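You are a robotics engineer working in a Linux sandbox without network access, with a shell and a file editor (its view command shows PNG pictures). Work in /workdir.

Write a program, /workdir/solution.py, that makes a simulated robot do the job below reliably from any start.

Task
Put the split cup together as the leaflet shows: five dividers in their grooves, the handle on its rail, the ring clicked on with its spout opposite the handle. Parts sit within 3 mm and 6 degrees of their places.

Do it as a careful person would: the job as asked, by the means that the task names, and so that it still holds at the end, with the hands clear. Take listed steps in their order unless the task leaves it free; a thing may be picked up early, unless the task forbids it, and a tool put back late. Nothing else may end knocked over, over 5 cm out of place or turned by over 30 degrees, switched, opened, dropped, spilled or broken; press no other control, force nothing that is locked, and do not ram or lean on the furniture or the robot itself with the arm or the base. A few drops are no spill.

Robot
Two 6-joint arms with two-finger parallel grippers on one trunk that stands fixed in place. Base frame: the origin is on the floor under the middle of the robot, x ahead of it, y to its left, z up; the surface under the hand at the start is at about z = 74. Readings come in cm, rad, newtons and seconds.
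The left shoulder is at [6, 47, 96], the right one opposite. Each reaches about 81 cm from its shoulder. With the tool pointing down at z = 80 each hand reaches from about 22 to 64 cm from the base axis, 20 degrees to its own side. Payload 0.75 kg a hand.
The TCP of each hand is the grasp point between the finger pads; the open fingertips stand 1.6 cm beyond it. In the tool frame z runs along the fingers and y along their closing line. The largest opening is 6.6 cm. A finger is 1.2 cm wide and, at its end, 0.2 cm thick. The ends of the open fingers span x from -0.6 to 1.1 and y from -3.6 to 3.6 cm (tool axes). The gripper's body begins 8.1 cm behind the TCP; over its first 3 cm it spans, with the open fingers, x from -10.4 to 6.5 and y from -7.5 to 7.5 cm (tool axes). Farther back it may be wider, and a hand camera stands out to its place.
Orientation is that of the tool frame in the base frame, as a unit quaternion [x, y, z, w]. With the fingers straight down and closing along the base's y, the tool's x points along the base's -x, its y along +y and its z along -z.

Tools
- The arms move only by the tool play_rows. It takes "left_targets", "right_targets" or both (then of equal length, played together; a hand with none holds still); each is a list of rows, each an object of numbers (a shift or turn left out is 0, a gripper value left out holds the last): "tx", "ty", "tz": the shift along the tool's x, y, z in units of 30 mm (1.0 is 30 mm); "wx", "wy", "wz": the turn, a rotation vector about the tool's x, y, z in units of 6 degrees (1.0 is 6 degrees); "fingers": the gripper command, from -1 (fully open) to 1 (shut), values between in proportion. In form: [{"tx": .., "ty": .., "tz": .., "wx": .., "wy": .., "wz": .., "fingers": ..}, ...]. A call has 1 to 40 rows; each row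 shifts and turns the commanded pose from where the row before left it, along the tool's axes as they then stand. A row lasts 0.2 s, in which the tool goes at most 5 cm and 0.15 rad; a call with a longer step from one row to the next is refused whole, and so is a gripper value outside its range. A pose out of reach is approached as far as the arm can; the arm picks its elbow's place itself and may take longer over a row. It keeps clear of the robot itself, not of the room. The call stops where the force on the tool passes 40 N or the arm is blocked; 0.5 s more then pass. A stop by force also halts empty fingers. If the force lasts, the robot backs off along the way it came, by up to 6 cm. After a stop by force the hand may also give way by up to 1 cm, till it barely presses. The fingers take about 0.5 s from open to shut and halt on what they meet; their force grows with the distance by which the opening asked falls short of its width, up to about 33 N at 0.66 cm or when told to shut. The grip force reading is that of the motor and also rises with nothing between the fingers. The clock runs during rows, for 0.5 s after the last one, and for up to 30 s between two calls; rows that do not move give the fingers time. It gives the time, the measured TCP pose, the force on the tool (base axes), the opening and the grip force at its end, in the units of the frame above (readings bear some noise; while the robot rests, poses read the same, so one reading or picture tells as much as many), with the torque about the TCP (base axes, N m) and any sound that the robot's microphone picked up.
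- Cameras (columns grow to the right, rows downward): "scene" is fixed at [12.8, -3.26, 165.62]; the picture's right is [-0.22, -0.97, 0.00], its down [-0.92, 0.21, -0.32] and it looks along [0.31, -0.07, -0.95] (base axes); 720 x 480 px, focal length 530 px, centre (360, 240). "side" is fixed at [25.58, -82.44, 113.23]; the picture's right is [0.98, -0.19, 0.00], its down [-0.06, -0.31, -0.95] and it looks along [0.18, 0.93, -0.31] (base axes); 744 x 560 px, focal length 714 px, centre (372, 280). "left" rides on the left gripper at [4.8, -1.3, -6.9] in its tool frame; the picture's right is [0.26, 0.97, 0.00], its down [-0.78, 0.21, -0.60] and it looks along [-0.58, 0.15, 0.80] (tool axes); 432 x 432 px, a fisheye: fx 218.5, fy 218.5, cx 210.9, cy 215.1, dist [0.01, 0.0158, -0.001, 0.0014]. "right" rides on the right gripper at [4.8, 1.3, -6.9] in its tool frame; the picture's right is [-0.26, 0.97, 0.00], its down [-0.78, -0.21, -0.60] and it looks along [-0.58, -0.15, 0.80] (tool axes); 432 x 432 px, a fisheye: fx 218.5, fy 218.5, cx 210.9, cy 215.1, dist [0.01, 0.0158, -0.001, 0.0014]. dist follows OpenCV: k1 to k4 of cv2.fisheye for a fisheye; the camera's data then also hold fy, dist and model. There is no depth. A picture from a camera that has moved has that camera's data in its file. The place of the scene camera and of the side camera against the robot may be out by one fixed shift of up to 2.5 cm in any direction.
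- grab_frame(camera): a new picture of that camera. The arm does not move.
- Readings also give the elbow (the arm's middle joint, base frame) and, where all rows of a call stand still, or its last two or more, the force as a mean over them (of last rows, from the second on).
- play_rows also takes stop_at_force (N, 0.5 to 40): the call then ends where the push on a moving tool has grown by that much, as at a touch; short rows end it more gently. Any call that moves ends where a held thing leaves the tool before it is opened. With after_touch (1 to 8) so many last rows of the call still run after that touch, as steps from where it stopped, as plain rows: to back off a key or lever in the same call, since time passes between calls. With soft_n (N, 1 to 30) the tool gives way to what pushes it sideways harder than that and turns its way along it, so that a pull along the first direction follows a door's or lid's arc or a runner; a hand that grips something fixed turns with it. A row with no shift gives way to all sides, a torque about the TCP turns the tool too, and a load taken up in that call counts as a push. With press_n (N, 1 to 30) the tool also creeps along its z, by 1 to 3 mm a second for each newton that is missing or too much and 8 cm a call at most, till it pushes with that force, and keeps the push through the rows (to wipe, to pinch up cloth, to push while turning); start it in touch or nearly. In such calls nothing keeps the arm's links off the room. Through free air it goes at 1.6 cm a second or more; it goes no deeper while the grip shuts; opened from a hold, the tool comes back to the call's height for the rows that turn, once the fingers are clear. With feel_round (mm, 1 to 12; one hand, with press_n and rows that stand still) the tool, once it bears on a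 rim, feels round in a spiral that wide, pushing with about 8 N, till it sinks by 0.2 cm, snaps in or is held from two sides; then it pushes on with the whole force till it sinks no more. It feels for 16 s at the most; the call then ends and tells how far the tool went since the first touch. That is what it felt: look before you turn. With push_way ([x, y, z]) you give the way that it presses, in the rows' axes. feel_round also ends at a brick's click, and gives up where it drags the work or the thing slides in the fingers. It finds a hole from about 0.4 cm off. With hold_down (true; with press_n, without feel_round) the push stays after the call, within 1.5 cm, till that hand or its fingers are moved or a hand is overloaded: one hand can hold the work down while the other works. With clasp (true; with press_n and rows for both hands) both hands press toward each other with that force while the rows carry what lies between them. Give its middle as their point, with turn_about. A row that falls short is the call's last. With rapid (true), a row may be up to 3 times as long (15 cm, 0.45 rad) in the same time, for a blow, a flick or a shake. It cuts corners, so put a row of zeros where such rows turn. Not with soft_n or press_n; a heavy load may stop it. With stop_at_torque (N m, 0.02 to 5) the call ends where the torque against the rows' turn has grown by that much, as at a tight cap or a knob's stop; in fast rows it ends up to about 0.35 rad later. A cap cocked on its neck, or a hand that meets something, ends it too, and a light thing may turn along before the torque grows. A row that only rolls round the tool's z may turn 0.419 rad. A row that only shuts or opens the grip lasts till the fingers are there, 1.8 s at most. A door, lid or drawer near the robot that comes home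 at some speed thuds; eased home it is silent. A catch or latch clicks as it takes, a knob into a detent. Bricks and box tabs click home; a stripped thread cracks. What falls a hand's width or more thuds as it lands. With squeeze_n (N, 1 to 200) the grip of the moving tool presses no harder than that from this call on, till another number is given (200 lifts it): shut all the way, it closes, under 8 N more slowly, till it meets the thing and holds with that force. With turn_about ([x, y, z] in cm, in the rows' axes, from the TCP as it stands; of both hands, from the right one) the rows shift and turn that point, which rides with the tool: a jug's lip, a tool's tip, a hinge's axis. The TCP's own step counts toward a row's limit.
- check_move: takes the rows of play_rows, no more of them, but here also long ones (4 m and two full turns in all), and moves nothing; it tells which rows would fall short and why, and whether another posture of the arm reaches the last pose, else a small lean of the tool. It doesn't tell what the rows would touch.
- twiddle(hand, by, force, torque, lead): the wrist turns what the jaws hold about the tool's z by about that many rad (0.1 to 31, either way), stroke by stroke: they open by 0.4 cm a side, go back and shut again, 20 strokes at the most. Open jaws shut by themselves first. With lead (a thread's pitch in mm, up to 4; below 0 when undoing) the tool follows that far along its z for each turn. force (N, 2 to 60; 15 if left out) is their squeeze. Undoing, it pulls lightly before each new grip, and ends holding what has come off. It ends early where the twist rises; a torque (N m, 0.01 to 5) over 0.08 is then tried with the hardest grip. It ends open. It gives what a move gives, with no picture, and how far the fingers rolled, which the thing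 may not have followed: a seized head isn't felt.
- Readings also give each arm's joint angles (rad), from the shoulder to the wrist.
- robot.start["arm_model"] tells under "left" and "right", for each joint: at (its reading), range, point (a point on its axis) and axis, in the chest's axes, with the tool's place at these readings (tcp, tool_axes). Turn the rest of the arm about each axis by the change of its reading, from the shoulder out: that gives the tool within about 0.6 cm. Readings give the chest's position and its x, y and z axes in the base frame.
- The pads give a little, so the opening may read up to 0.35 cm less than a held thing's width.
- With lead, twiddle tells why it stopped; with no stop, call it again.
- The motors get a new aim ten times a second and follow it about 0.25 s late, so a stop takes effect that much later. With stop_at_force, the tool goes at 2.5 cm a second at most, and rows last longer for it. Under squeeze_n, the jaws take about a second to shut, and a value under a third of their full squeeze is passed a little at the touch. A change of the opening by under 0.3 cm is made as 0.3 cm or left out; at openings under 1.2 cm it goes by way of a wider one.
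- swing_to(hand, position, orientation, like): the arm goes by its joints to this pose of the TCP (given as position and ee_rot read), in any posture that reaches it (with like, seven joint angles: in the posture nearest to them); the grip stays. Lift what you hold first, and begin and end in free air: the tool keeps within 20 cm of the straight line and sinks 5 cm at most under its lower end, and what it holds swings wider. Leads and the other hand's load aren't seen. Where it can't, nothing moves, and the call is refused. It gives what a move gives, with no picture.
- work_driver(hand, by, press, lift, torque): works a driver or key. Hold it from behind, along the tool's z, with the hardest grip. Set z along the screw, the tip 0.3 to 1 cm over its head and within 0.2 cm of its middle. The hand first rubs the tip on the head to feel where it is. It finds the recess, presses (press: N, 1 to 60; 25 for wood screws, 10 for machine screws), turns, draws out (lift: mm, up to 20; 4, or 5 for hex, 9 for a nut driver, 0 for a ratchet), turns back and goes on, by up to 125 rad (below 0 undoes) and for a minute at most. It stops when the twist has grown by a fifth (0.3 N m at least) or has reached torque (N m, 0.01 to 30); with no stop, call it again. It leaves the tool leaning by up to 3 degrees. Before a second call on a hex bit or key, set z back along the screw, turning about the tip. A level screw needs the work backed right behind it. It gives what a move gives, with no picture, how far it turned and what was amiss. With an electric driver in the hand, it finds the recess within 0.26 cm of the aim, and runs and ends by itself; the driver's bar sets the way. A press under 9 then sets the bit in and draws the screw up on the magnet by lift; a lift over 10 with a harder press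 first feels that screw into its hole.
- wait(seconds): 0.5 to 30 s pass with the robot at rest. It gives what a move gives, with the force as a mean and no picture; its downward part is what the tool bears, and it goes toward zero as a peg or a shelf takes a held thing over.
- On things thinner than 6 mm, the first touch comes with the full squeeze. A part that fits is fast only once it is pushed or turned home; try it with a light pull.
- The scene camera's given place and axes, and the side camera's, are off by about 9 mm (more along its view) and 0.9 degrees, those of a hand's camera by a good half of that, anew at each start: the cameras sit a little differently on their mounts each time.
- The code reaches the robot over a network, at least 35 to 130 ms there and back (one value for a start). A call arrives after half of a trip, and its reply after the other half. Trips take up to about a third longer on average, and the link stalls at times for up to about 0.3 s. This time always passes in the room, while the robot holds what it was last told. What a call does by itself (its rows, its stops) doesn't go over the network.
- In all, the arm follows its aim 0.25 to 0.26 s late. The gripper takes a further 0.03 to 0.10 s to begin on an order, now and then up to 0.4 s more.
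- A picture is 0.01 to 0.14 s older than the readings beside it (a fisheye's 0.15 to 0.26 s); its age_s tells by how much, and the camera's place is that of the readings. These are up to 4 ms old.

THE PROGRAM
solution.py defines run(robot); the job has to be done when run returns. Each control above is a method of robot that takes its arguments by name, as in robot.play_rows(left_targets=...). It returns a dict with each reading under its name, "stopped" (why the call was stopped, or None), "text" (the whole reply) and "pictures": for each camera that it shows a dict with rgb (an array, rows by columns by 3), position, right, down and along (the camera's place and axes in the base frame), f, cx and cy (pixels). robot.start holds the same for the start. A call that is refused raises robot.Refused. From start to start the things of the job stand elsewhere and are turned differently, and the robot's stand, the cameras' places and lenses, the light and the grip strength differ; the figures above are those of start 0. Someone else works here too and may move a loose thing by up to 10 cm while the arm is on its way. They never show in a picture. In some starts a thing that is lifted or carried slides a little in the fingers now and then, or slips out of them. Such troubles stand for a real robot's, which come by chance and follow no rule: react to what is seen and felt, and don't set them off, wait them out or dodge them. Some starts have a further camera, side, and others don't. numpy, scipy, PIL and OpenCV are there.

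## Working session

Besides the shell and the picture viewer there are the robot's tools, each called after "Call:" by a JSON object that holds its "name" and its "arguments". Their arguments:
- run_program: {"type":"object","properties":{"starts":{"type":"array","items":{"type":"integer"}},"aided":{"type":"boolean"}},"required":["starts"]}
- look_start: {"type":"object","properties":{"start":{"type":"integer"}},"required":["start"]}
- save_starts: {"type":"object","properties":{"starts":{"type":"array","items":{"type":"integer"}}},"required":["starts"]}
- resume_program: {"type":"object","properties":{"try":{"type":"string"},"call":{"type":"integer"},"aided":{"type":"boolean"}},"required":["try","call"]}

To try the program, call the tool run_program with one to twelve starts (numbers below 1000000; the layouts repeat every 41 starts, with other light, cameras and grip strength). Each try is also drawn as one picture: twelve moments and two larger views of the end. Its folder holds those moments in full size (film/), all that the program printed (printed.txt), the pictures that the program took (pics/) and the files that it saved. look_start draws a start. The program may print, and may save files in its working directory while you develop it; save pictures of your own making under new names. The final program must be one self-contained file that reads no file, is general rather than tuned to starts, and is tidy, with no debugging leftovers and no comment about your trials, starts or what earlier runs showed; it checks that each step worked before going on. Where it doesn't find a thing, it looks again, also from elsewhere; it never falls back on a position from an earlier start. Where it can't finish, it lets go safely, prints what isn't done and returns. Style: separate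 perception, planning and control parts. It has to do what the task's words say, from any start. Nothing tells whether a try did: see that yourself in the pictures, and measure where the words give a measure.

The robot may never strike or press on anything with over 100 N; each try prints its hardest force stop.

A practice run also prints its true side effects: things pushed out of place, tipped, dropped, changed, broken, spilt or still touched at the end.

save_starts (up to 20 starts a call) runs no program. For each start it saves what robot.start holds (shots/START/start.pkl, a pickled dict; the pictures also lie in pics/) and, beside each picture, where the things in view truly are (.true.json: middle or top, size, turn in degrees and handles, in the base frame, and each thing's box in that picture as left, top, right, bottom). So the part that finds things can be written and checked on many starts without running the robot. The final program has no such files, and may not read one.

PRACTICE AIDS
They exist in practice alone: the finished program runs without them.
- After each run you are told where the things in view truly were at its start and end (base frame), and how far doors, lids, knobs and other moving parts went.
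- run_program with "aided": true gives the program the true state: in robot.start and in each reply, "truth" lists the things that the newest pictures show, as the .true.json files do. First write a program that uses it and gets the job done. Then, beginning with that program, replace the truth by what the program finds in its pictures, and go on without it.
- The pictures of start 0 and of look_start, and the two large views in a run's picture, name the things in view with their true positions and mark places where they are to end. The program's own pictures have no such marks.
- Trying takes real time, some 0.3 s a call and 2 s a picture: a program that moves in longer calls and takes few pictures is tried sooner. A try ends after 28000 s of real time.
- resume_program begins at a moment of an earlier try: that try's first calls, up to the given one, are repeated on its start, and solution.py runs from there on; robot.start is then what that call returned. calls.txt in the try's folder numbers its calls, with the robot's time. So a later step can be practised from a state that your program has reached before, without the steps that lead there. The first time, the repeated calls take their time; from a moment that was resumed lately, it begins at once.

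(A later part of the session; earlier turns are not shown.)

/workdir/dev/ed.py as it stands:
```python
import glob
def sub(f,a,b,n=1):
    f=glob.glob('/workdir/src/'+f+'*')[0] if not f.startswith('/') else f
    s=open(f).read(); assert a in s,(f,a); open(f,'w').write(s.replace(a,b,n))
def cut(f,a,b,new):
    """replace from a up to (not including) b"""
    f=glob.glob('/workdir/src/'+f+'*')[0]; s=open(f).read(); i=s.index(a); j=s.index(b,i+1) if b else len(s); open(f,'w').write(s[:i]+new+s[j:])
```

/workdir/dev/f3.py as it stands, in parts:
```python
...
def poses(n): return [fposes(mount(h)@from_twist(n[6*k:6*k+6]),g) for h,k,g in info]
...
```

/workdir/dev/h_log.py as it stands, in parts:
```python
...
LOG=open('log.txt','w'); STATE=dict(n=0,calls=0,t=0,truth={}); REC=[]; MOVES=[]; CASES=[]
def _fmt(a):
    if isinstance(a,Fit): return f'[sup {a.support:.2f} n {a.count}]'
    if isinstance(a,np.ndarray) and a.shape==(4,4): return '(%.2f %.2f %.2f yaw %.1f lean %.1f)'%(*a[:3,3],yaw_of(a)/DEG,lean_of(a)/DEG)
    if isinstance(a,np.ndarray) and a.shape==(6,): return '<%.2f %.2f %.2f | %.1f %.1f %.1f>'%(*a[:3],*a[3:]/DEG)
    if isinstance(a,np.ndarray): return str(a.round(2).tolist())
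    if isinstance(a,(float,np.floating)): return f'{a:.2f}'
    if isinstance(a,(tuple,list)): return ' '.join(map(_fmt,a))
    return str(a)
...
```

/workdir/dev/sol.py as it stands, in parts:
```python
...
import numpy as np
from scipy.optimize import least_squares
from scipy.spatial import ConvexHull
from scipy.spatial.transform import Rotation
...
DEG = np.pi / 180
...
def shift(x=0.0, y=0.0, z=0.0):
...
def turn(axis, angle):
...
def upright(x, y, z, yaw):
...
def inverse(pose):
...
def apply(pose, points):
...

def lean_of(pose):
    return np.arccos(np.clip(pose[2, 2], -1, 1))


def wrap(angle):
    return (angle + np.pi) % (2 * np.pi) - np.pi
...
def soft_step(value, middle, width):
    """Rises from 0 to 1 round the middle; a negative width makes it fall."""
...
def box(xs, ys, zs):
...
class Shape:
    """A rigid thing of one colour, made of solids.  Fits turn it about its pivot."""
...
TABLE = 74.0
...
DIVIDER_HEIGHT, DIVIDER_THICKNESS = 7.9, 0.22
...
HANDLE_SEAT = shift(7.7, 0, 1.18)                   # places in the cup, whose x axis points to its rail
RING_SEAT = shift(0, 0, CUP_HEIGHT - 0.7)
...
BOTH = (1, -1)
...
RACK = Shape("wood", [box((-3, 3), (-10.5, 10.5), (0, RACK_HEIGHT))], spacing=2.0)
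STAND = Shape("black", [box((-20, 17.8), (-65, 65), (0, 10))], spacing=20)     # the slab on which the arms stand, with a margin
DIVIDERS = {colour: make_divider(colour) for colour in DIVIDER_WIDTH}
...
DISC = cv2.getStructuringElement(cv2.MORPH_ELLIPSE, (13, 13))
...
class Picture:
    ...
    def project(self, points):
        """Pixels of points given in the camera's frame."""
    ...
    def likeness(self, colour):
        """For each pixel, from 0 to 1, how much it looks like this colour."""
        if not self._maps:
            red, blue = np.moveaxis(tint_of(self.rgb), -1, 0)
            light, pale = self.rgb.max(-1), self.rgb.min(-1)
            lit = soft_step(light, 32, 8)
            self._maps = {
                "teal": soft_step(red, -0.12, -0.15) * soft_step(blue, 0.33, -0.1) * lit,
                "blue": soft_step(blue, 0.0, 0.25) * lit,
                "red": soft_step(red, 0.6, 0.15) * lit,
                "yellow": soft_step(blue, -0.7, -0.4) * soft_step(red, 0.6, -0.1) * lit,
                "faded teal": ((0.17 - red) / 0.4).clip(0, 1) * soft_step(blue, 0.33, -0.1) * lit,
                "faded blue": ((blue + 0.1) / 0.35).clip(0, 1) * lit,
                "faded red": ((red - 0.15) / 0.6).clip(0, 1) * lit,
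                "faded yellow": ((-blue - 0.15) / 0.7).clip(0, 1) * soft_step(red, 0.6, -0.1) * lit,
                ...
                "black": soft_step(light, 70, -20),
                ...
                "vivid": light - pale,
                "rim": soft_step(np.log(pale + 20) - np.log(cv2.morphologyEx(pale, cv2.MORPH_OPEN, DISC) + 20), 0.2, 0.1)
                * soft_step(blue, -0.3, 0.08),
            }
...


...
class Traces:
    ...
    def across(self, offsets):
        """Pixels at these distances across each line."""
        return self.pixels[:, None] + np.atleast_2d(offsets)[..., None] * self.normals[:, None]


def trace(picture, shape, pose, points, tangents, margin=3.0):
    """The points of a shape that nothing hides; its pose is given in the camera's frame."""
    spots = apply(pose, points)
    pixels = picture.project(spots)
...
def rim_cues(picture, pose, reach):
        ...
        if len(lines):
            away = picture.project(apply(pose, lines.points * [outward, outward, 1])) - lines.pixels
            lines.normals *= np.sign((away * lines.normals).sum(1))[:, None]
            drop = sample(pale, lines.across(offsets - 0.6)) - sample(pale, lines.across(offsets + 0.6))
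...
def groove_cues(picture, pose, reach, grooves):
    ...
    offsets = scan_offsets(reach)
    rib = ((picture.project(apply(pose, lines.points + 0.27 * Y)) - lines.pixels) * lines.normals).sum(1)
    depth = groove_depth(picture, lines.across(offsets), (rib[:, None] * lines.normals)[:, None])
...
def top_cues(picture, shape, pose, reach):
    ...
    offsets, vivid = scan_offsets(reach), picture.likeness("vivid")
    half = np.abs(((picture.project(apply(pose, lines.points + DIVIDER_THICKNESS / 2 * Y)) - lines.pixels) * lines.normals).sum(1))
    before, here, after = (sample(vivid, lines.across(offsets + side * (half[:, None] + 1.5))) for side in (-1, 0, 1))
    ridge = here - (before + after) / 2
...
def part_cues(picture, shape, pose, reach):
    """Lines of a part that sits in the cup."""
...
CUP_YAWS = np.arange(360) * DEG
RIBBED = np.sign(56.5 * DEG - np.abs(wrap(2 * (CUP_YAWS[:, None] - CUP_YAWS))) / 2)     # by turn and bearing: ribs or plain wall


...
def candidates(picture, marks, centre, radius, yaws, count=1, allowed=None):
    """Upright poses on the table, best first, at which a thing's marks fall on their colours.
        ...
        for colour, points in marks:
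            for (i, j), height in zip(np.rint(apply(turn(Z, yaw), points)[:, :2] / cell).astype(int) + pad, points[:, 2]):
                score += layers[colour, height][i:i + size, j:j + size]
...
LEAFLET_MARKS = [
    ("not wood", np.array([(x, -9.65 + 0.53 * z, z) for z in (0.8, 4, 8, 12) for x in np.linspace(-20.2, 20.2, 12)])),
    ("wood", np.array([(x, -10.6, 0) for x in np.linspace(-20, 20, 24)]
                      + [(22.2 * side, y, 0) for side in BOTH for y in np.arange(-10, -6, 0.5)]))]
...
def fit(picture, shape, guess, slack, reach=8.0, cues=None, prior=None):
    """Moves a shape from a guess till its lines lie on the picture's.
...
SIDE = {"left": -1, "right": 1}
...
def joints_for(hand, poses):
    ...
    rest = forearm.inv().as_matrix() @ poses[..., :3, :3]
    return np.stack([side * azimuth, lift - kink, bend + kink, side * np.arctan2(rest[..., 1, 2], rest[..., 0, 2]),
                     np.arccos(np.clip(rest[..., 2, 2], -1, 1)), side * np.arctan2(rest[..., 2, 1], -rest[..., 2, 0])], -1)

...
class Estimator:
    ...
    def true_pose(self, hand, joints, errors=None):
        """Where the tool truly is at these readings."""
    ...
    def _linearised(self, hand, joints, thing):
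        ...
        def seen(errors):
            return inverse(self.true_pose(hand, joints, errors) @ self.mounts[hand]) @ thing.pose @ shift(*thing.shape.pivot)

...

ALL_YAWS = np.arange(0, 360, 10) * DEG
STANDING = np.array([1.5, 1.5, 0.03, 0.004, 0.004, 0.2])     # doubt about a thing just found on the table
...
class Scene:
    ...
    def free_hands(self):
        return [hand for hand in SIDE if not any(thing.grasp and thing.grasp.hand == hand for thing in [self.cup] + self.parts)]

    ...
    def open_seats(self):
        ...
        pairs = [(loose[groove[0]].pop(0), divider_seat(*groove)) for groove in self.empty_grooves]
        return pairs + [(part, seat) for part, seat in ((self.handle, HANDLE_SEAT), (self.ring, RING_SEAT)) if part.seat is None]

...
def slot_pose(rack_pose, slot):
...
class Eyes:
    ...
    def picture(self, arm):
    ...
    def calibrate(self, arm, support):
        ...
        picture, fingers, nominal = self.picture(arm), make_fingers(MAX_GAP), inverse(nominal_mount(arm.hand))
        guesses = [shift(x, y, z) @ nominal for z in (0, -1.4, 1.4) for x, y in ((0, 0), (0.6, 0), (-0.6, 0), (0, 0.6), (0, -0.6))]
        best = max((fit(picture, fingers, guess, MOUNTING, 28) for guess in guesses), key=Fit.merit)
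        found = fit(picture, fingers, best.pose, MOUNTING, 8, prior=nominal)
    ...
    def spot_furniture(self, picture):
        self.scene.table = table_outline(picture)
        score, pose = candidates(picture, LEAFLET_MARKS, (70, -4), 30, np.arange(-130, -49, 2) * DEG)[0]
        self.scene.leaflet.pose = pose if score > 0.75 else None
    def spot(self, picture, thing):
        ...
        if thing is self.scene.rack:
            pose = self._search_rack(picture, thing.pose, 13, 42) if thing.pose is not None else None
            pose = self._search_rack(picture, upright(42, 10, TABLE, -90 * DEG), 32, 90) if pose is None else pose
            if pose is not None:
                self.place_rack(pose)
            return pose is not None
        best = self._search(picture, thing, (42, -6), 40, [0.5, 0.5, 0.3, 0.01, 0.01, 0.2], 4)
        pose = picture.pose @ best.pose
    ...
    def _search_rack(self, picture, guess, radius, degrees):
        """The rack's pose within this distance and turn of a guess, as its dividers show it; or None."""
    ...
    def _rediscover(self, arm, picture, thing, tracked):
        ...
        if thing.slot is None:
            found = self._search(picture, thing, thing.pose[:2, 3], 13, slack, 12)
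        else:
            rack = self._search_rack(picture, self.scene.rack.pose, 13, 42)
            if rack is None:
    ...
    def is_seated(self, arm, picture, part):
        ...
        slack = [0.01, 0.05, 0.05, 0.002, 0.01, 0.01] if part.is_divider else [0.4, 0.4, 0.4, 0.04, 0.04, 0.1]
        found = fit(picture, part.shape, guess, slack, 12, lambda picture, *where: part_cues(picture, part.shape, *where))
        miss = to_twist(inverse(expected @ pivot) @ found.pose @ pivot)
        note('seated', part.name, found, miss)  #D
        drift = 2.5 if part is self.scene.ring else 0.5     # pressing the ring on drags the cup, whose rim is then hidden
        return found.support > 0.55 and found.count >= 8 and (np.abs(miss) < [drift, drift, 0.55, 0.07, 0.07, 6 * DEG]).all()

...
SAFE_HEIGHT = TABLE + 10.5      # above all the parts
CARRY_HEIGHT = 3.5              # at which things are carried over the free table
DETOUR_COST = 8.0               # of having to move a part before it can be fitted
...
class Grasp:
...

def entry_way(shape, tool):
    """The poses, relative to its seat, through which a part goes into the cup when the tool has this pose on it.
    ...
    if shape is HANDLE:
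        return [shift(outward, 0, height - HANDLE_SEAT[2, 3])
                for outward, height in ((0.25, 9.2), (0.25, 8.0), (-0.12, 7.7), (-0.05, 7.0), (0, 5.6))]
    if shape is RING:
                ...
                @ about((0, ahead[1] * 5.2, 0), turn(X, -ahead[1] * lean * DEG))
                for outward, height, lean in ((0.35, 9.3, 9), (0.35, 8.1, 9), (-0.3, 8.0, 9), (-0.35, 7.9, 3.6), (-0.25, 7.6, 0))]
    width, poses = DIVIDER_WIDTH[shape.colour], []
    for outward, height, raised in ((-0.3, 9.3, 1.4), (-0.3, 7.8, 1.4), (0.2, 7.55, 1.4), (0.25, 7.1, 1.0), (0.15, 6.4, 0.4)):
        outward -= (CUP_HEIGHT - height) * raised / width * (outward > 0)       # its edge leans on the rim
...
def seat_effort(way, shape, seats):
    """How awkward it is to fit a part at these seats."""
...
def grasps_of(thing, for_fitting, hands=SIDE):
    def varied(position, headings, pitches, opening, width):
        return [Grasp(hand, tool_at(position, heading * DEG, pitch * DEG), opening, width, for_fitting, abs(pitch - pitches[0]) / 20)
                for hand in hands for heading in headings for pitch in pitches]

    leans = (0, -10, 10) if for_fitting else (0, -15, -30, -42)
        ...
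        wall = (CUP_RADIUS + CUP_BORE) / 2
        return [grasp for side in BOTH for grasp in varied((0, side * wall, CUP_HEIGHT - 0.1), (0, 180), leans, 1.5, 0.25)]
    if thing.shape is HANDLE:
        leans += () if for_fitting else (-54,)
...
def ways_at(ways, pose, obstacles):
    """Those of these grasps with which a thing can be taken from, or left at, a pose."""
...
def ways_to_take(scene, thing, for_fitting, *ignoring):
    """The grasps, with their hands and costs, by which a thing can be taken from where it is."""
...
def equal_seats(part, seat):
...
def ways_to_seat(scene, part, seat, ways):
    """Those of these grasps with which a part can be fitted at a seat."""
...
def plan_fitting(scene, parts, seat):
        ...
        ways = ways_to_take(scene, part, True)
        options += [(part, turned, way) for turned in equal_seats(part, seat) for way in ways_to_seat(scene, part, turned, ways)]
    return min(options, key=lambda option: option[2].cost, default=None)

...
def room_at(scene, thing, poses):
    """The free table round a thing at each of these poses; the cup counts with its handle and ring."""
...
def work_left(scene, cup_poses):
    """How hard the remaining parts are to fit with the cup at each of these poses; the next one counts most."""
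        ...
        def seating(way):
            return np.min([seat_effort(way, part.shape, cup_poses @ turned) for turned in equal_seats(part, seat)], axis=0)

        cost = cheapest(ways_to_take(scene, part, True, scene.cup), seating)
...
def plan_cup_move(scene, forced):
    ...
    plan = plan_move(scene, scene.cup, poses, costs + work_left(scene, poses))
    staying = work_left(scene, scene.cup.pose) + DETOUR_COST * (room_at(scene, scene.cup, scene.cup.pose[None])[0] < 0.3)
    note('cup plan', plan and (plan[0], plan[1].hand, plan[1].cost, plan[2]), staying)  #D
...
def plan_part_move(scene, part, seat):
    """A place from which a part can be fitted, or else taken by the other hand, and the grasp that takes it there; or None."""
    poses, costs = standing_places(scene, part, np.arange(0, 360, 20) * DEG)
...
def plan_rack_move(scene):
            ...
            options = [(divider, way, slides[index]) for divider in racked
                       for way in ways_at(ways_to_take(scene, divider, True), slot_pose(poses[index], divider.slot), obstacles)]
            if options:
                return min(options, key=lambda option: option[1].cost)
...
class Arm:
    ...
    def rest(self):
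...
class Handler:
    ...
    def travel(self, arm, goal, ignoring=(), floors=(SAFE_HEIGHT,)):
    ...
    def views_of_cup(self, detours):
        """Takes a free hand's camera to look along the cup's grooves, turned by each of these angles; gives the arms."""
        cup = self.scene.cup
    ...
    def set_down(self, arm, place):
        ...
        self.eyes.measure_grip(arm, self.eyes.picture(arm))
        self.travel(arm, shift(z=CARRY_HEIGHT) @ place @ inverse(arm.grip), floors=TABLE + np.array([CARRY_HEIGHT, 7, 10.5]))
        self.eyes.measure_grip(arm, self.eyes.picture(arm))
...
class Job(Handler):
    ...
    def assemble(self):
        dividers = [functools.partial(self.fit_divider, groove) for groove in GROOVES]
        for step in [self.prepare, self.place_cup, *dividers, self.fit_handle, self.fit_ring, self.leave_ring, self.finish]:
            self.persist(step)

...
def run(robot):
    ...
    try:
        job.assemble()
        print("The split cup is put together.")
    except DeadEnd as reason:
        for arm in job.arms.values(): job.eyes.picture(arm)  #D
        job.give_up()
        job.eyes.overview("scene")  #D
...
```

```bash
cd /workdir/dev; cp -r ../src src_v2; cat > e.py <<'EOF'
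from ed import *
sub('00','from scipy.optimize import least_squares\n','')
sub('00','''def lean_of(pose):
    return np.arccos(np.clip(pose[2, 2], -1, 1))


''','')
sub('10','''STAND = Shape("black", [box((-20, 17.8), (-65, 65), (0, 10))], spacing=20)     # the slab on which the arms stand, with a margin''',
'''STAND = Shape("black", [box((-20, 17.8), (-65, 65), (0, 10))], spacing=20)     # the arms' slab, with a margin''')
sub('20','''            lit = soft_step(light, 32, 8)
''','''            lit = soft_step(light, 32, 8)
            thin_and_bright = np.log(pale + 20) - np.log(cv2.morphologyEx(pale, cv2.MORPH_OPEN, DISC) + 20)
''')
sub('20','''soft_step(np.log(pale + 20) - np.log(cv2.morphologyEx(pale, cv2.MORPH_OPEN, DISC) + 20), 0.2, 0.1)
                * soft_step(blue, -0.3, 0.08),''','''soft_step(thin_and_bright, 0.2, 0.1) * soft_step(blue, -0.3, 0.08),''')
sub('20','''    half = np.abs(((picture.project(apply(pose, lines.points + DIVIDER_THICKNESS / 2 * Y)) - lines.pixels) * lines.normals).sum(1))
''','''    half = np.abs(lines.offsets_of(picture.project(apply(pose, lines.points + DIVIDER_THICKNESS / 2 * Y))))
''')
sub('20','''((picture.project(apply(pose, lines.points + 0.27 * Y)) - lines.pixels) * lines.normals).sum(1)''','''lines.offsets_of(picture.project(apply(pose, lines.points + 0.27 * Y)))''')
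sub('20','''            away = picture.project(apply(pose, lines.points * [outward, outward, 1])) - lines.pixels
            lines.normals *= np.sign((away * lines.normals).sum(1))[:, None]''','''            away = lines.offsets_of(picture.project(apply(pose, lines.points * [outward, outward, 1])))
            lines.normals *= np.sign(away)[:, None]''')
sub('20','''[..., None] * self.normals[:, None]
''','''[..., None] * self.normals[:, None]

    def offsets_of(self, pixels):
        """How far across its line each of these pixels lies."""
        return ((pixels - self.pixels) * self.normals).sum(1)
''')
sub('20','''RIBBED = np.sign(56.5 * DEG - np.abs(wrap(2 * (CUP_YAWS[:, None] - CUP_YAWS))) / 2)     # by turn and bearing: ribs or plain wall
''','''# By the cup's turn and the bearing from its middle: 1 where its wall has ribs, -1 where it is plain.
RIBBED = np.sign(56.5 * DEG - np.abs(wrap(2 * (CUP_YAWS[:, None] - CUP_YAWS))) / 2)
''')
sub('20','''            for (i, j), height in zip(np.rint(apply(turn(Z, yaw), points)[:, :2] / cell).astype(int) + pad, points[:, 2]):''',
'''            cells = np.rint(apply(turn(Z, yaw), points)[:, :2] / cell).astype(int) + pad
            for (i, j), height in zip(cells, points[:, 2]):''')
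sub('30','''    return np.stack([side * azimuth, lift - kink, bend + kink, side * np.arctan2(rest[..., 1, 2], rest[..., 0, 2]),
                     np.arccos(np.clip(rest[..., 2, 2], -1, 1)), side * np.arctan2(rest[..., 2, 1], -rest[..., 2, 0])], -1)''',
'''    twist, roll = np.arctan2(rest[..., 1, 2], rest[..., 0, 2]), np.arctan2(rest[..., 2, 1], -rest[..., 2, 0])
    tilt = np.arccos(np.clip(rest[..., 2, 2], -1, 1))
    return np.stack([side * azimuth, lift - kink, bend + kink, side * twist, tilt, side * roll], -1)''')
sub('30','''            return inverse(self.true_pose(hand, joints, errors) @ self.mounts[hand]) @ thing.pose @ shift(*thing.shape.pivot)''',
'''            camera = self.true_pose(hand, joints, errors) @ self.mounts[hand]
            return inverse(camera) @ thing.pose @ shift(*thing.shape.pivot)''')
sub('35','''        return [hand for hand in SIDE if not any(thing.grasp and thing.grasp.hand == hand for thing in [self.cup] + self.parts)]''',
'''        busy = [thing.grasp.hand for thing in [self.cup] + self.parts if thing.grasp]
        return [hand for hand in SIDE if hand not in busy]''')
sub('35','''        return pairs + [(part, seat) for part, seat in ((self.handle, HANDLE_SEAT), (self.ring, RING_SEAT)) if part.seat is None]''',
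'''        pairs += [(self.handle, HANDLE_SEAT), (self.ring, RING_SEAT)]
        return [(part, seat) for part, seat in pairs if part.seat is None]''')
sub('35','''        guesses = [shift(x, y, z) @ nominal for z in (0, -1.4, 1.4) for x, y in ((0, 0), (0.6, 0), (-0.6, 0), (0, 0.6), (0, -0.6))]''',
'''        guesses = [shift(x, y, z) @ nominal for z in (0, -1.4, 1.4)
                   for x, y in ((0, 0), (0.6, 0), (-0.6, 0), (0, 0.6), (0, -0.6))]''')
sub('35','''        found = fit(picture, part.shape, guess, slack, 12, lambda picture, *where: part_cues(picture, part.shape, *where))''',
'''        found = fit(picture, part.shape, guess, slack, 12, lambda view, *where: part_cues(view, part.shape, *where))''')
sub('35','''        drift = 2.5 if part is self.scene.ring else 0.5     # pressing the ring on drags the cup, whose rim is then hidden
        return found.support > 0.55 and found.count >= 8 and (np.abs(miss) < [drift, drift, 0.55, 0.07, 0.07, 6 * DEG]).all()''',
'''        drift = 2.5 if part is self.scene.ring else 0.5     # pressing the ring on drags the cup and hides its rim
        in_place = (np.abs(miss) < [drift, drift, 0.55, 0.07, 0.07, 6 * DEG]).all()
        return found.support > 0.55 and found.count >= 8 and in_place''')
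sub('35','''ALL_YAWS = ''','''# Middles and half widths of the stretches of table that are searched.
PARTS_AREA, RACK_AREA, LEAFLET_AREA = ((42, -6), 40), ((42, 10), 32), ((70, -4), 30)
NUDGE = 13                                                   # how far round its last place a thing is sought first
ALL_YAWS = ''')
sub('35','''candidates(picture, LEAFLET_MARKS, (70, -4), 30, np''','''candidates(picture, LEAFLET_MARKS, *LEAFLET_AREA, np''')
sub('35','''            pose = self._search_rack(picture, thing.pose, 13, 42) if thing.pose is not None else None
            pose = self._search_rack(picture, upright(42, 10, TABLE, -90 * DEG), 32, 90) if pose is None else pose
''','''            pose = self._search_rack(picture, thing.pose, NUDGE, 42) if thing.pose is not None else None
            if pose is None:
                middle, radius = RACK_AREA
                pose = self._search_rack(picture, upright(*middle, TABLE, -90 * DEG), radius, 90)
''')
sub('35','''thing, (42, -6), 40, [''','''thing, *PARTS_AREA, [''')
sub('35','''thing.pose[:2, 3], 13, slack''','''thing.pose[:2, 3], NUDGE, slack''')
sub('35','''self.scene.rack.pose, 13, 42)''','''self.scene.rack.pose, NUDGE, 42)''')
sub('40','''                for outward, height, lean in ((0.35, 9.3, 9), (0.35, 8.1, 9), (-0.3, 8.0, 9), (-0.35, 7.9, 3.6), (-0.25, 7.6, 0))]''',
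'''                for outward, height, lean in RING_ENTRY]''')
sub('40','''in ((-0.3, 9.3, 1.4), (-0.3, 7.8, 1.4), (0.2, 7.55, 1.4), (0.25, 7.1, 1.0), (0.15, 6.4, 0.4)):''','''in DIVIDER_ENTRY:''')
sub('40','''        return [shift(outward, 0, height - HANDLE_SEAT[2, 3])
                for outward, height in ((0.25, 9.2), (0.25, 8.0), (-0.12, 7.7), (-0.05, 7.0), (0, 5.6))]''',
'''        return [shift(outward, 0, height - HANDLE_SEAT[2, 3]) for outward, height in HANDLE_ENTRY]''')
sub('40','''def entry_way(''','''# Stages of the way into the cup: how far outward and how high the leading side is, and how the part leans
# (a divider by how much its other end is raised, the ring in degrees).
DIVIDER_ENTRY = [(-0.3, 9.3, 1.4), (-0.3, 7.8, 1.4), (0.2, 7.55, 1.4), (0.25, 7.1, 1.0), (0.15, 6.4, 0.4)]
HANDLE_ENTRY = [(0.25, 9.2), (0.25, 8.0), (-0.12, 7.7), (-0.05, 7.0), (0, 5.6)]
RING_ENTRY = [(0.35, 9.3, 9), (0.35, 8.1, 9), (-0.3, 8.0, 9), (-0.35, 7.9, 3.6), (-0.25, 7.6, 0)]


def entry_way(''')
sub('40','''opening, width, for_fitting, abs(pitch - pitches[0]) / 20)
''','''opening, width, for_fitting,
                      cost=abs(pitch - pitches[0]) / 20)
''')
sub('40','''        return [grasp for side in BOTH for grasp in varied(''','''        return [grasp for side in BOTH
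                for grasp in varied(''')
sub('40','''for turned in equal_seats(part, seat) for way in ways_to_seat(''','''for turned in equal_seats(part, seat)
                    for way in ways_to_seat(''')
sub('40','''            return np.min([seat_effort(way, part.shape, cup_poses @ turned) for turned in equal_seats(part, seat)], axis=0)''',
'''            return np.min([seat_effort(way, part.shape, cup_poses @ turned)
                           for turned in equal_seats(part, seat)], axis=0)''')
sub('40','''    staying = work_left(scene, scene.cup.pose) + DETOUR_COST * (room_at(scene, scene.cup, scene.cup.pose[None])[0] < 0.3)''',
'''    hemmed_in = room_at(scene, scene.cup, scene.cup.pose[None])[0] < 0.3
    staying = work_left(scene, scene.cup.pose) + DETOUR_COST * hemmed_in''')
sub('40','''"""A place from which a part can be fitted, or else taken by the other hand, and the grasp that takes it there; or None."""''',
'''"""A place from which a part can be fitted, or else taken by the other hand, and the grasp to get it there."""''')
sub('40','''ways_at(ways_to_take(scene, divider, True), slot_pose(poses[index], divider.slot), obstacles)]''','''ways_at(ways_to_take(scene, divider, True),
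                                          slot_pose(poses[index], divider.slot), obstacles)]''')
sub('60','''"""Takes a free hand's camera to look along the cup's grooves, turned by each of these angles; gives the arms."""''',
'''"""Takes a free hand's camera to look along the grooves, turned by each of these angles; gives the arms."""''')
sub('60','''        self.travel(arm, shift(z=CARRY_HEIGHT) @ place @ inverse(arm.grip), floors=TABLE + np.array([CARRY_HEIGHT, 7, 10.5]))''',
'''        floors = (TABLE + CARRY_HEIGHT, TABLE + 2 * CARRY_HEIGHT, SAFE_HEIGHT)
        self.travel(arm, shift(z=CARRY_HEIGHT) @ place @ inverse(arm.grip), floors=floors)''')
sub('60','''        for step in [self.prepare, self.place_cup, *dividers, self.fit_handle, self.fit_ring, self.leave_ring, self.finish]:''',
'''        for step in [self.prepare, self.place_cup, *dividers,
                     self.fit_handle, self.fit_ring, self.leave_ring, self.finish]:''')
EOF
python3 e.py; python3 lint.py; sed -i 's/^def _fmt(a):/def lean_of(pose): return np.arccos(np.clip(pose[2,2],-1,1))\ndef _fmt(a):/' h_log.py; python3 build.py h_log.py; python3 fake.py '[0,15,30]' '[0]' a; python3 survey.py '032_start9*'
```

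```text
once: ['__getitem__', '__len__']
unused in candidates {'score'}
2250 lines; 0 over 120; max 120
0 0 True bR0.5 yR0.5 yR0.9 rR0.5 rR0.6 hR0.6 rR0.7 [35.0, -11.0] -19 6s
15 0 True cR*0.3 bR0.6 S2 bL0.6 yL0.6 yL0.7 rL0.6 rL0.8 hR1.0 rR2.3 [34.0, -2.0] -44 9s
30 0 True cR*0.2 rL1.2 S-6 bL0.6 yL0.7 yL1.1 rL1.2 S4 rL0.6 rL1.0 hR3.1 rR0.4 [30.0, 2.0] 105 8s
bad 0
911004 cup (1.0, 209) 2.2 -1 | rack (0.87, np.float64(0.81)) 1.5 -1 | ring (0.99, 203) 0.9 1 | handle (0.65, 36) 1.5 1
948093 cup (0.99, 208) 2.3 -7 | rack (0.97, np.float64(0.95)) 2.1 0 | ring (0.97, 200) 2.9 0 | handle (0.96, 53) 2.2 1
```

```bash
cd /workdir/dev; cat > e.py <<'EOF'
from ed import *
sub('60','''        job.assemble()
        print("The split cup is put together.")
    except DeadEnd as reason:
''','''        job.assemble()
        print("The split cup is put together.")
    except Exception as reason:     # whatever ends the job early, the hands must let go
        import traceback; print(traceback.format_exc()[-600:])  #D
''')
EOF
python3 e.py; python3 build.py h_log.py; python3 -c "
import random
random.seed(7)
for L in (0,4,6,8,10,16,17,19,22,23,26,27): print(41*random.randrange(500,24000)+L,end=', ')"
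```

```text
455551, 223167, 550923, 894997, 85372, 117809, 740436, 146963, 511784, 803459, 98426, 702234, 
```

Call:
{"name": "run_program", "arguments": {"starts": [455551,223167,550923,894997,85372,117809,740436,146963,511784,803459,98426,702234], "aided": true}}

```text
start 455551: the program ran to its end; ended at 518 s after 299 calls; force stops 0; side effects: none; picture: runs/033_start455551/film.png
truly, at the start (base frame, cm): split cup middle [35.2, -11.7, 78.2], turned -19.0 degrees; blue divider middle [38.4, 7.7, 78.5], turned -112.0 degrees; yellow divider middle [46.3, 4.4, 78.5], turned -112.0 degrees; yellow divider middle [30.8, 10.8, 78.5], turned -112.0 degrees; red divider middle [34.5, 9.3, 78.5], turned -112.0 degrees; red divider middle [42.3, 6.1, 78.5], turned -112.0 degrees; cup handle middle [47.2, -7.7, 76.9], turned 14.0 degrees; spout ring middle [42.1, -28.7, 75.3], turned 179.0 degrees; divider rack middle [38.5, 7.7, 75.1], turned -112.0 degrees; split cup leaflet middle [70.7, -7.2, 87.3], turned -70.0 degrees
truly, at the end (base frame, cm): split cup middle [36.7, -12.0, 78.2], turned -20.0 degrees; blue divider middle [36.1, -11.8, 78.4], turned 160.0 degrees; yellow divider middle [35.5, -13.4, 78.4], turned 159.0 degrees; yellow divider middle [36.6, -10.2, 78.4], turned 160.0 degrees; red divider middle [37.2, -8.7, 78.4], turned 160.0 degrees; red divider middle [34.9, -14.9, 78.4], turned 160.0 degrees; cup handle middle [43.3, -14.5, 78.1], turned -20.0 degrees; spout ring middle [35.2, -11.5, 83.1], turned -21.0 degrees; red painting middle [32.6, 55.0, 74.8], turned -96.0 degrees; purple painting middle [45.6, 55.0, 74.8], turned -82.0 degrees; hub disc middle [50.6, -73.5, 74.7], turned -90.0 degrees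; spindle knob middle [57.6, -67.5, 74.9], turned -90.0 degrees
trouble: the ring has to be taken another way
The split cup is put together.
calls 299 t 517.5 cpu 59

start 223167: the program ran to its end; ended at 734 s after 395 calls; force stops 0; side effects: none; picture: runs/033_start223167/film.png
truly, at the start (base frame, cm): split cup middle [39.2, 2.1, 78.2], turned -121.0 degrees; blue divider middle [29.3, 23.5, 78.5], turned -123.0 degrees; yellow divider middle [36.4, 18.7, 78.5], turned -123.0 degrees; yellow divider middle [22.4, 27.9, 78.5], turned -123.0 degrees; red divider middle [25.7, 25.8, 78.5], turned -123.0 degrees; red divider middle [32.8, 21.1, 78.5], turned -123.0 degrees; cup handle middle [26.7, -9.7, 76.9], turned -109.0 degrees; spout ring middle [30.7, -26.6, 75.3], turned 149.0 degrees; divider rack middle [29.3, 23.4, 75.1], turned -123.0 degrees; split cup leaflet middle [62.8, 0.9, 87.3], turned -97.0 degrees
truly, at the end (base frame, cm): split cup middle [30.1, 6.4, 78.2], turned -78.0 degrees; blue divider middle [29.9, 7.1, 78.4], turned -78.0 degrees; yellow divider middle [31.6, 7.3, 78.4], turned -78.0 degrees; yellow divider middle [28.3, 6.7, 78.4], turned -78.0 degrees; red divider middle [26.7, 6.3, 78.4], turned -78.0 degrees; red divider middle [33.2, 7.6, 78.4], turned -79.0 degrees; cup handle middle [31.5, -0.5, 78.1], turned -78.0 degrees; spout ring middle [29.7, 7.9, 83.1], turned -77.0 degrees; red painting middle [27.6, 60.0, 74.8], turned -96.0 degrees; purple painting middle [40.6, 60.0, 74.8], turned -82.0 degrees; hub disc middle [45.6, -68.5, 74.7], turned -90.0 degrees; spindle knob middle [52.6, -62.5, 74.9], turned -90.0 degrees
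The split cup is put together.
calls 395 t 733.7 cpu 91

start 550923: the program ran to its end; ended at 567 s after 330 calls; force stops 0; side effects: none; picture: runs/033_start550923/film.png
truly, at the start (base frame, cm): split cup middle [46.7, -10.8, 78.2], turned 69.0 degrees; blue divider middle [38.7, 12.6, 78.5], turned -72.0 degrees; yellow divider middle [46.9, 15.3, 78.5], turned -72.0 degrees; yellow divider middle [30.9, 10.1, 78.5], turned -72.0 degrees; red divider middle [34.7, 11.3, 78.5], turned -72.0 degrees; red divider middle [42.7, 13.9, 78.5], turned -72.0 degrees; cup handle middle [29.7, -15.2, 76.9], turned 46.0 degrees; spout ring middle [40.2, -33.3, 75.3], turned 145.0 degrees; divider rack middle [38.8, 12.6, 75.1], turned -72.0 degrees; split cup leaflet middle [71.0, -20.9, 87.3], turned -83.0 degrees
truly, at the end (base frame, cm): split cup middle [35.3, -5.2, 78.2], turned 145.0 degrees; blue divider middle [35.8, -5.5, 78.4], turned -35.0 degrees; yellow divider middle [34.9, -7.0, 78.4], turned -35.0 degrees; yellow divider middle [36.8, -4.3, 78.4], turned -35.0 degrees; red divider middle [37.7, -2.9, 78.4], turned -35.0 degrees; red divider middle [34.0, -8.3, 78.4], turned -35.0 degrees; cup handle middle [29.5, -1.2, 78.1], turned 145.0 degrees; spout ring middle [36.6, -6.1, 83.1], turned 145.0 degrees; red painting middle [32.6, 50.0, 74.8], turned -96.0 degrees; purple painting middle [45.6, 50.0, 74.8], turned -82.0 degrees; hub disc middle [50.6, -78.5, 74.7], turned -90.0 degrees; spindle knob middle [57.6, -72.5, 74.9], turned -90.0 degrees
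The split cup is put together.
calls 330 t 566.8 cpu 63

start 894997: the program ran to its end; ended at 594 s after 341 calls; force stops 0; side effects: none; picture: runs/033_start894997/film.png
truly, at the start (base frame, cm): split cup middle [35.5, -0.7, 78.2], turned -170.0 degrees; blue divider middle [41.4, 13.1, 78.5], turned -82.0 degrees; yellow divider middle [49.9, 14.3, 78.5], turned -82.0 degrees; yellow divider middle [33.3, 11.9, 78.5], turned -82.0 degrees; red divider middle [37.3, 12.5, 78.5], turned -82.0 degrees; red divider middle [45.6, 13.7, 78.5], turned -82.0 degrees; cup handle middle [60.2, -26.9, 76.9], turned -88.0 degrees; spout ring middle [48.7, -17.1, 75.3], turned -126.0 degrees; divider rack middle [41.5, 13.1, 75.1], turned -82.0 degrees; red painting middle [37.6, 50.0, 74.8], turned -96.0 degrees; purple painting middle [50.6, 50.0, 74.8], turned -82.0 degrees
truly, at the end (base frame, cm): split cup middle [38.2, -0.2, 78.2], turned -171.0 degrees; blue divider middle [38.8, -0.1, 78.4], turned 9.0 degrees; yellow divider middle [38.5, 1.6, 78.4], turned 9.0 degrees; yellow divider middle [39.1, -1.8, 78.4], turned 9.0 degrees; red divider middle [38.4, 3.2, 78.4], turned 9.0 degrees; red divider middle [39.3, -3.4, 78.4], turned 9.0 degrees; cup handle middle [31.2, -1.3, 78.1], turned -171.0 degrees; spout ring middle [39.8, 0.1, 83.1], turned -171.0 degrees; red painting middle [37.6, 50.0, 74.8], turned -96.0 degrees; purple painting middle [50.6, 50.0, 74.8], turned -82.0 degrees
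trouble: the ring has to be taken another way
The split cup is put together.
calls 341 t 593.5 cpu 71

start 85372: the program ran to its end; ended at 582 s after 342 calls; force stops 0; side effects: none; picture: runs/033_start85372/film.png
truly, at the start (base frame, cm): split cup middle [30.9, -9.9, 78.2], turned -133.0 degrees; blue divider middle [37.8, 11.0, 78.5], turned -109.0 degrees; yellow divider middle [46.0, 8.2, 78.5], turned -109.0 degrees; yellow divider middle [30.1, 13.7, 78.5], turned -109.0 degrees; red divider middle [33.9, 12.4, 78.5], turned -109.0 degrees; red divider middle [41.8, 9.7, 78.5], turned -109.0 degrees; cup handle middle [26.7, -26.8, 76.9], turned -44.0 degrees; spout ring middle [39.1, -26.9, 75.3], turned 73.0 degrees; divider rack middle [37.9, 11.0, 75.1], turned -109.0 degrees; split cup leaflet middle [64.0, -14.2, 87.3], turned -86.0 degrees; red painting middle [32.6, 45.0, 74.8], turned -96.0 degrees; purple painting middle [45.6, 45.0, 74.8], turned -82.0 degrees
truly, at the end (base frame, cm): split cup middle [30.7, -6.0, 78.2], turned 112.0 degrees; blue divider middle [30.9, -6.6, 78.4], turned -68.0 degrees; yellow divider middle [29.3, -7.2, 78.4], turned -68.0 degrees; yellow divider middle [32.5, -6.0, 78.4], turned -68.0 degrees; red divider middle [34.0, -5.5, 78.4], turned -68.0 degrees; red divider middle [27.8, -7.8, 78.4], turned -68.0 degrees; cup handle middle [28.1, 0.5, 78.1], turned 112.0 degrees; spout ring middle [31.3, -7.5, 83.1], turned 112.0 degrees; red painting middle [32.6, 45.0, 74.8], turned -96.0 degrees; purple painting middle [45.6, 45.0, 74.8], turned -82.0 degrees; blue painting middle [32.6, 90.0, 74.8], turned -86.0 degrees; hub disc middle [50.6, -83.5, 74.7], turned -90.0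 degrees
The split cup is put together.
calls 342 t 582.4 cpu 69

start 117809: the program ran to its end; ended at 527 s after 314 calls; force stops 0; side effects: none; picture: runs/033_start117809/film.png
truly, at the start (base frame, cm): split cup middle [36.0, 6.5, 78.2], turned 118.0 degrees; blue divider middle [35.7, 26.8, 78.5], turned -70.0 degrees; yellow divider middle [43.8, 29.7, 78.5], turned -70.0 degrees; yellow divider middle [28.0, 24.1, 78.5], turned -70.0 degrees; red divider middle [31.7, 25.4, 78.5], turned -70.0 degrees; red divider middle [39.7, 28.2, 78.5], turned -70.0 degrees; cup handle middle [35.6, -7.8, 76.9], turned -49.0 degrees; spout ring middle [30.0, -23.9, 75.3], turned 87.0 degrees; divider rack middle [35.8, 26.9, 75.1], turned -70.0 degrees; split cup leaflet middle [68.0, 8.9, 87.3], turned -81.0 degrees
truly, at the end (base frame, cm): split cup middle [24.7, -3.5, 78.2], turned 83.0 degrees; blue divider middle [24.7, -4.0, 78.4], turned -97.0 degrees; yellow divider middle [23.0, -3.9, 78.4], turned -97.0 degrees; yellow divider middle [26.4, -4.4, 78.4], turned -97.0 degrees; red divider middle [21.4, -3.8, 78.4], turned -97.0 degrees; red divider middle [27.9, -4.6, 78.4], turned -97.0 degrees; cup handle middle [25.5, 3.5, 78.1], turned 83.0 degrees; spout ring middle [24.6, -5.1, 83.1], turned 84.0 degrees; red painting middle [27.6, 60.0, 74.8], turned -96.0 degrees; purple painting middle [40.6, 60.0, 74.8], turned -82.0 degrees; hub disc middle [45.6, -68.5, 74.7], turned -90.0 degrees; spindle knob middle [52.6, -62.5, 74.9], turned -90.0 degrees; divider rack middle [35.3, 26.7, 75.1], turned -70.0 degrees
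The split cup is put together.
calls 314 t 526.5 cpu 70

start 740436: the program ran to its end; ended at 563 s after 304 calls; force stops 0; side effects: none; picture: runs/033_start740436/film.png
truly, at the start (base frame, cm): split cup middle [26.8, 3.9, 78.2], turned -89.0 degrees; blue divider middle [39.5, 30.1, 78.5], turned -60.0 degrees; yellow divider middle [47.0, 34.4, 78.5], turned -60.0 degrees; yellow divider middle [32.4, 26.1, 78.5], turned -60.0 degrees; red divider middle [35.8, 28.0, 78.5], turned -60.0 degrees; red divider middle [43.1, 32.2, 78.5], turned -60.0 degrees; cup handle middle [40.0, 9.6, 76.9], turned 120.0 degrees; spout ring middle [45.4, -13.4, 75.3], turned 79.0 degrees; divider rack middle [39.6, 30.2, 75.1], turned -60.0 degrees; split cup leaflet middle [67.7, 12.9, 87.3], turned -84.0 degrees; purple painting middle [40.6, 65.0, 74.8], turned -82.0 degrees; red painting middle [27.6, 65.0, 74.8], turned -96.0 degrees
truly, at the end (base frame, cm): split cup middle [29.4, 3.0, 78.2], turned -120.0 degrees; blue divider middle [29.7, 3.6, 78.4], turned -119.0 degrees; yellow divider middle [31.2, 2.7, 78.4], turned -119.0 degrees; yellow divider middle [28.3, 4.4, 78.4], turned -119.0 degrees; red divider middle [26.9, 5.2, 78.4], turned -119.0 degrees; red divider middle [32.6, 1.9, 78.4], turned -120.0 degrees; cup handle middle [25.9, -3.2, 78.1], turned -120.0 degrees; spout ring middle [30.2, 4.4, 83.1], turned -119.0 degrees; red painting middle [27.6, 65.0, 74.8], turned -96.0 degrees; purple painting middle [40.6, 65.0, 74.8], turned -82.0 degrees; hub disc middle [45.6, -63.5, 74.7], turned -90.0 degrees; spindle knob middle [52.6, -57.5, 74.9], turned -90.0 degrees; divider rack middle [39.1, 29.9, 75.1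], turned -60.0 degrees
The split cup is put together.
calls 304 t 562.6 cpu 68

start 146963: the program ran to its end; ended at 564 s after 326 calls; force stops 0; side effects: none; picture: runs/033_start146963/film.png
truly, at the start (base frame, cm): split cup middle [45.0, -6.8, 78.2], turned -63.0 degrees; blue divider middle [37.9, 15.4, 78.5], turned -128.0 degrees; yellow divider middle [44.7, 10.2, 78.5], turned -128.0 degrees; yellow divider middle [31.4, 20.4, 78.5], turned -128.0 degrees; red divider middle [34.6, 18.0, 78.5], turned -128.0 degrees; red divider middle [41.2, 12.9, 78.5], turned -128.0 degrees; cup handle middle [27.4, -28.0, 76.9], turned -110.0 degrees; spout ring middle [47.0, -27.5, 75.3], turned -12.0 degrees; divider rack middle [38.0, 15.4, 75.1], turned -128.0 degrees
truly, at the end (base frame, cm): split cup middle [32.3, -4.1, 78.2], turned -63.0 degrees; blue divider middle [32.0, -3.5, 78.4], turned -63.0 degrees; yellow divider middle [33.5, -2.8, 78.4], turned -63.0 degrees; yellow divider middle [30.5, -4.3, 78.4], turned -63.0 degrees; red divider middle [29.0, -5.0, 78.4], turned -63.0 degrees; red divider middle [35.0, -2.1, 78.4], turned -63.0 degrees; cup handle middle [35.5, -10.4, 78.1], turned -63.0 degrees; spout ring middle [31.6, -2.7, 83.1], turned -63.0 degrees; red painting middle [32.6, 55.0, 74.8], turned -96.0 degrees; purple painting middle [45.6, 55.0, 74.8], turned -82.0 degrees; spindle knob middle [57.6, -67.5, 74.9], turned -90.0 degrees
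The split cup is put together.
calls 326 t 563.6 cpu 74

start 511784: the program ran to its end; ended at 509 s after 294 calls; force stops 0; side effects: none; picture: runs/033_start511784/film.png
truly, at the start (base frame, cm): split cup middle [31.6, -3.7, 78.2], turned 81.0 degrees; blue divider middle [41.0, 24.0, 78.5], turned -54.0 degrees; yellow divider middle [47.9, 29.0, 78.5], turned -54.0 degrees; yellow divider middle [34.3, 19.2, 78.5], turned -54.0 degrees; red divider middle [37.6, 21.5, 78.5], turned -54.0 degrees; red divider middle [44.4, 26.5, 78.5], turned -54.0 degrees; cup handle middle [33.2, -17.9, 76.9], turned 60.0 degrees; spout ring middle [47.4, -12.3, 75.3], turned -109.0 degrees; divider rack middle [41.0, 24.1, 75.1], turned -54.0 degrees; split cup leaflet middle [72.1, -3.4, 87.3], turned -79.0 degrees
truly, at the end (base frame, cm): split cup middle [31.9, -4.8, 78.2], turned 79.0 degrees; blue divider middle [31.8, -5.4, 78.4], turned -101.0 degrees; yellow divider middle [30.1, -5.2, 78.4], turned -101.0 degrees; yellow divider middle [33.5, -5.8, 78.4], turned -101.0 degrees; red divider middle [35.0, -6.2, 78.4], turned -101.0 degrees; red divider middle [28.5, -4.9, 78.4], turned -101.0 degrees; cup handle middle [33.3, 2.1, 78.1], turned 79.0 degrees; spout ring middle [31.6, -6.4, 83.1], turned 80.0 degrees; red painting middle [32.6, 65.0, 74.8], turned -96.0 degrees; purple painting middle [45.6, 65.0, 74.8], turned -82.0 degrees; hub disc middle [50.6, -63.5, 74.7], turned -90.0 degrees; spindle knob middle [57.6, -57.5, 74.9], turned -90.0 degrees
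The split cup is put together.
calls 294 t 509.3 cpu 62

start 803459: the program ran to its end; ended at 558 s after 311 calls; force stops 0; side effects: none; picture: runs/033_start803459/film.png
truly, at the start (base frame, cm): split cup middle [25.7, 3.3, 78.2], turned -20.0 degrees; blue divider middle [37.2, 20.0, 78.5], turned -115.0 degrees; yellow divider middle [45.0, 16.4, 78.5], turned -115.0 degrees; yellow divider middle [29.7, 23.5, 78.5], turned -115.0 degrees; red divider middle [33.4, 21.8, 78.5], turned -115.0 degrees; red divider middle [41.0, 18.3, 78.5], turned -115.0 degrees; cup handle middle [33.3, -9.3, 76.9], turned 88.0 degrees; spout ring middle [35.0, -26.3, 75.3], turned 175.0 degrees; divider rack middle [37.3, 20.0, 75.1], turned -115.0 degrees; split cup leaflet middle [64.8, -8.3, 87.3], turned -95.0 degrees; purple painting middle [40.6, 55.0, 74.8], turned -82.0 degrees; red painting middle [27.6, 55.0, 74.8], turned -96.0 degrees
truly, at the end (base frame, cm): split cup middle [31.3, 4.1, 78.2], turned -51.0 degrees; blue divider middle [30.8, 4.6, 78.4], turned -51.0 degrees; yellow divider middle [32.2, 5.7, 78.4], turned -51.0 degrees; yellow divider middle [29.5, 3.5, 78.4], turned -51.0 degrees; red divider middle [28.3, 2.5, 78.4], turned -51.0 degrees; red divider middle [33.5, 6.7, 78.4], turned -51.0 degrees; cup handle middle [35.7, -1.3, 78.1], turned -51.0 degrees; spout ring middle [30.2, 5.4, 83.1], turned -50.0 degrees; red painting middle [27.6, 55.0, 74.8], turned -96.0 degrees; purple painting middle [40.6, 55.0, 74.8], turned -82.0 degrees; hub disc middle [45.6, -73.5, 74.7], turned -90.0 degrees; spindle knob middle [52.6, -67.5, 74.9], turned -90.0 degrees
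trouble: the ring has to be taken another way
The split cup is put together.
calls 311 t 558.3 cpu 58

start 98426: the program ran to its end; ended at 562 s after 330 calls; force stops 0; side effects: none; picture: runs/033_start98426/film.png
truly, at the start (base frame, cm): split cup middle [46.5, -18.0, 78.2], turned -166.0 degrees; blue divider middle [43.9, 9.5, 78.5], turned -57.0 degrees; yellow divider middle [51.1, 14.1, 78.5], turned -57.0 degrees; yellow divider middle [36.9, 5.0, 78.5], turned -57.0 degrees; red divider middle [40.3, 7.2, 78.5], turned -57.0 degrees; red divider middle [47.4, 11.7, 78.5], turned -57.0 degrees; cup handle middle [30.5, -30.3, 76.9], turned 126.0 degrees; spout ring middle [44.9, -35.9, 75.3], turned -67.0 degrees; divider rack middle [43.9, 9.5, 75.1], turned -57.0 degrees
truly, at the end (base frame, cm): split cup middle [35.2, -11.3, 78.2], turned -60.0 degrees; blue divider middle [34.8, -10.6, 78.4], turned -60.0 degrees; yellow divider middle [33.4, -11.6, 78.4], turned -60.0 degrees; yellow divider middle [36.4, -9.8, 78.4], turned -60.0 degrees; red divider middle [32.0, -12.4, 78.4], turned -60.0 degrees; red divider middle [37.7, -9.1, 78.4], turned -60.0 degrees; cup handle middle [38.7, -17.4, 78.1], turned -60.0 degrees; spout ring middle [34.4, -9.9, 83.1], turned -60.0 degrees; red painting middle [37.6, 50.0, 74.8], turned -96.0 degrees; purple painting middle [50.6, 50.0, 74.8], turned -82.0 degrees
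The split cup is put together.
calls 330 t 561.8 cpu 70

start 702234: the program ran to its end; ended at 580 s after 320 calls; force stops 0; side effects: none; picture: runs/033_start702234/film.png
truly, at the start (base frame, cm): split cup middle [48.0, -7.1, 78.2], turned -54.0 degrees; blue divider middle [48.5, 15.0, 78.5], turned -80.0 degrees; yellow divider middle [57.0, 16.5, 78.5], turned -80.0 degrees; yellow divider middle [40.5, 13.5, 78.5], turned -80.0 degrees; red divider middle [44.4, 14.2, 78.5], turned -80.0 degrees; red divider middle [52.7, 15.7, 78.5], turned -80.0 degrees; cup handle middle [40.1, -27.1, 76.9], turned 40.0 degrees; spout ring middle [51.6, -25.9, 75.3], turned -3.0 degrees; divider rack middle [48.6, 15.0, 75.1], turned -80.0 degrees
truly, at the end (base frame, cm): split cup middle [36.5, -3.7, 78.2], turned -70.0 degrees; blue divider middle [36.2, -3.1, 78.4], turned -70.0 degrees; yellow divider middle [34.7, -3.7, 78.4], turned -70.0 degrees; yellow divider middle [37.8, -2.5, 78.4], turned -70.0 degrees; red divider middle [39.4, -2.1, 78.4], turned -71.0 degrees; red divider middle [33.2, -4.3, 78.4], turned -70.0 degrees; cup handle middle [38.9, -10.3, 78.1], turned -70.0 degrees; spout ring middle [35.9, -2.2, 83.1], turned -71.0 degrees; red painting middle [37.6, 50.0, 74.8], turned -96.0 degrees; purple painting middle [50.6, 50.0, 74.8], turned -82.0 degrees
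trouble: the cup slipped out of the fingers
The split cup is put together.
calls 320 t 580.4 cpu 76
```

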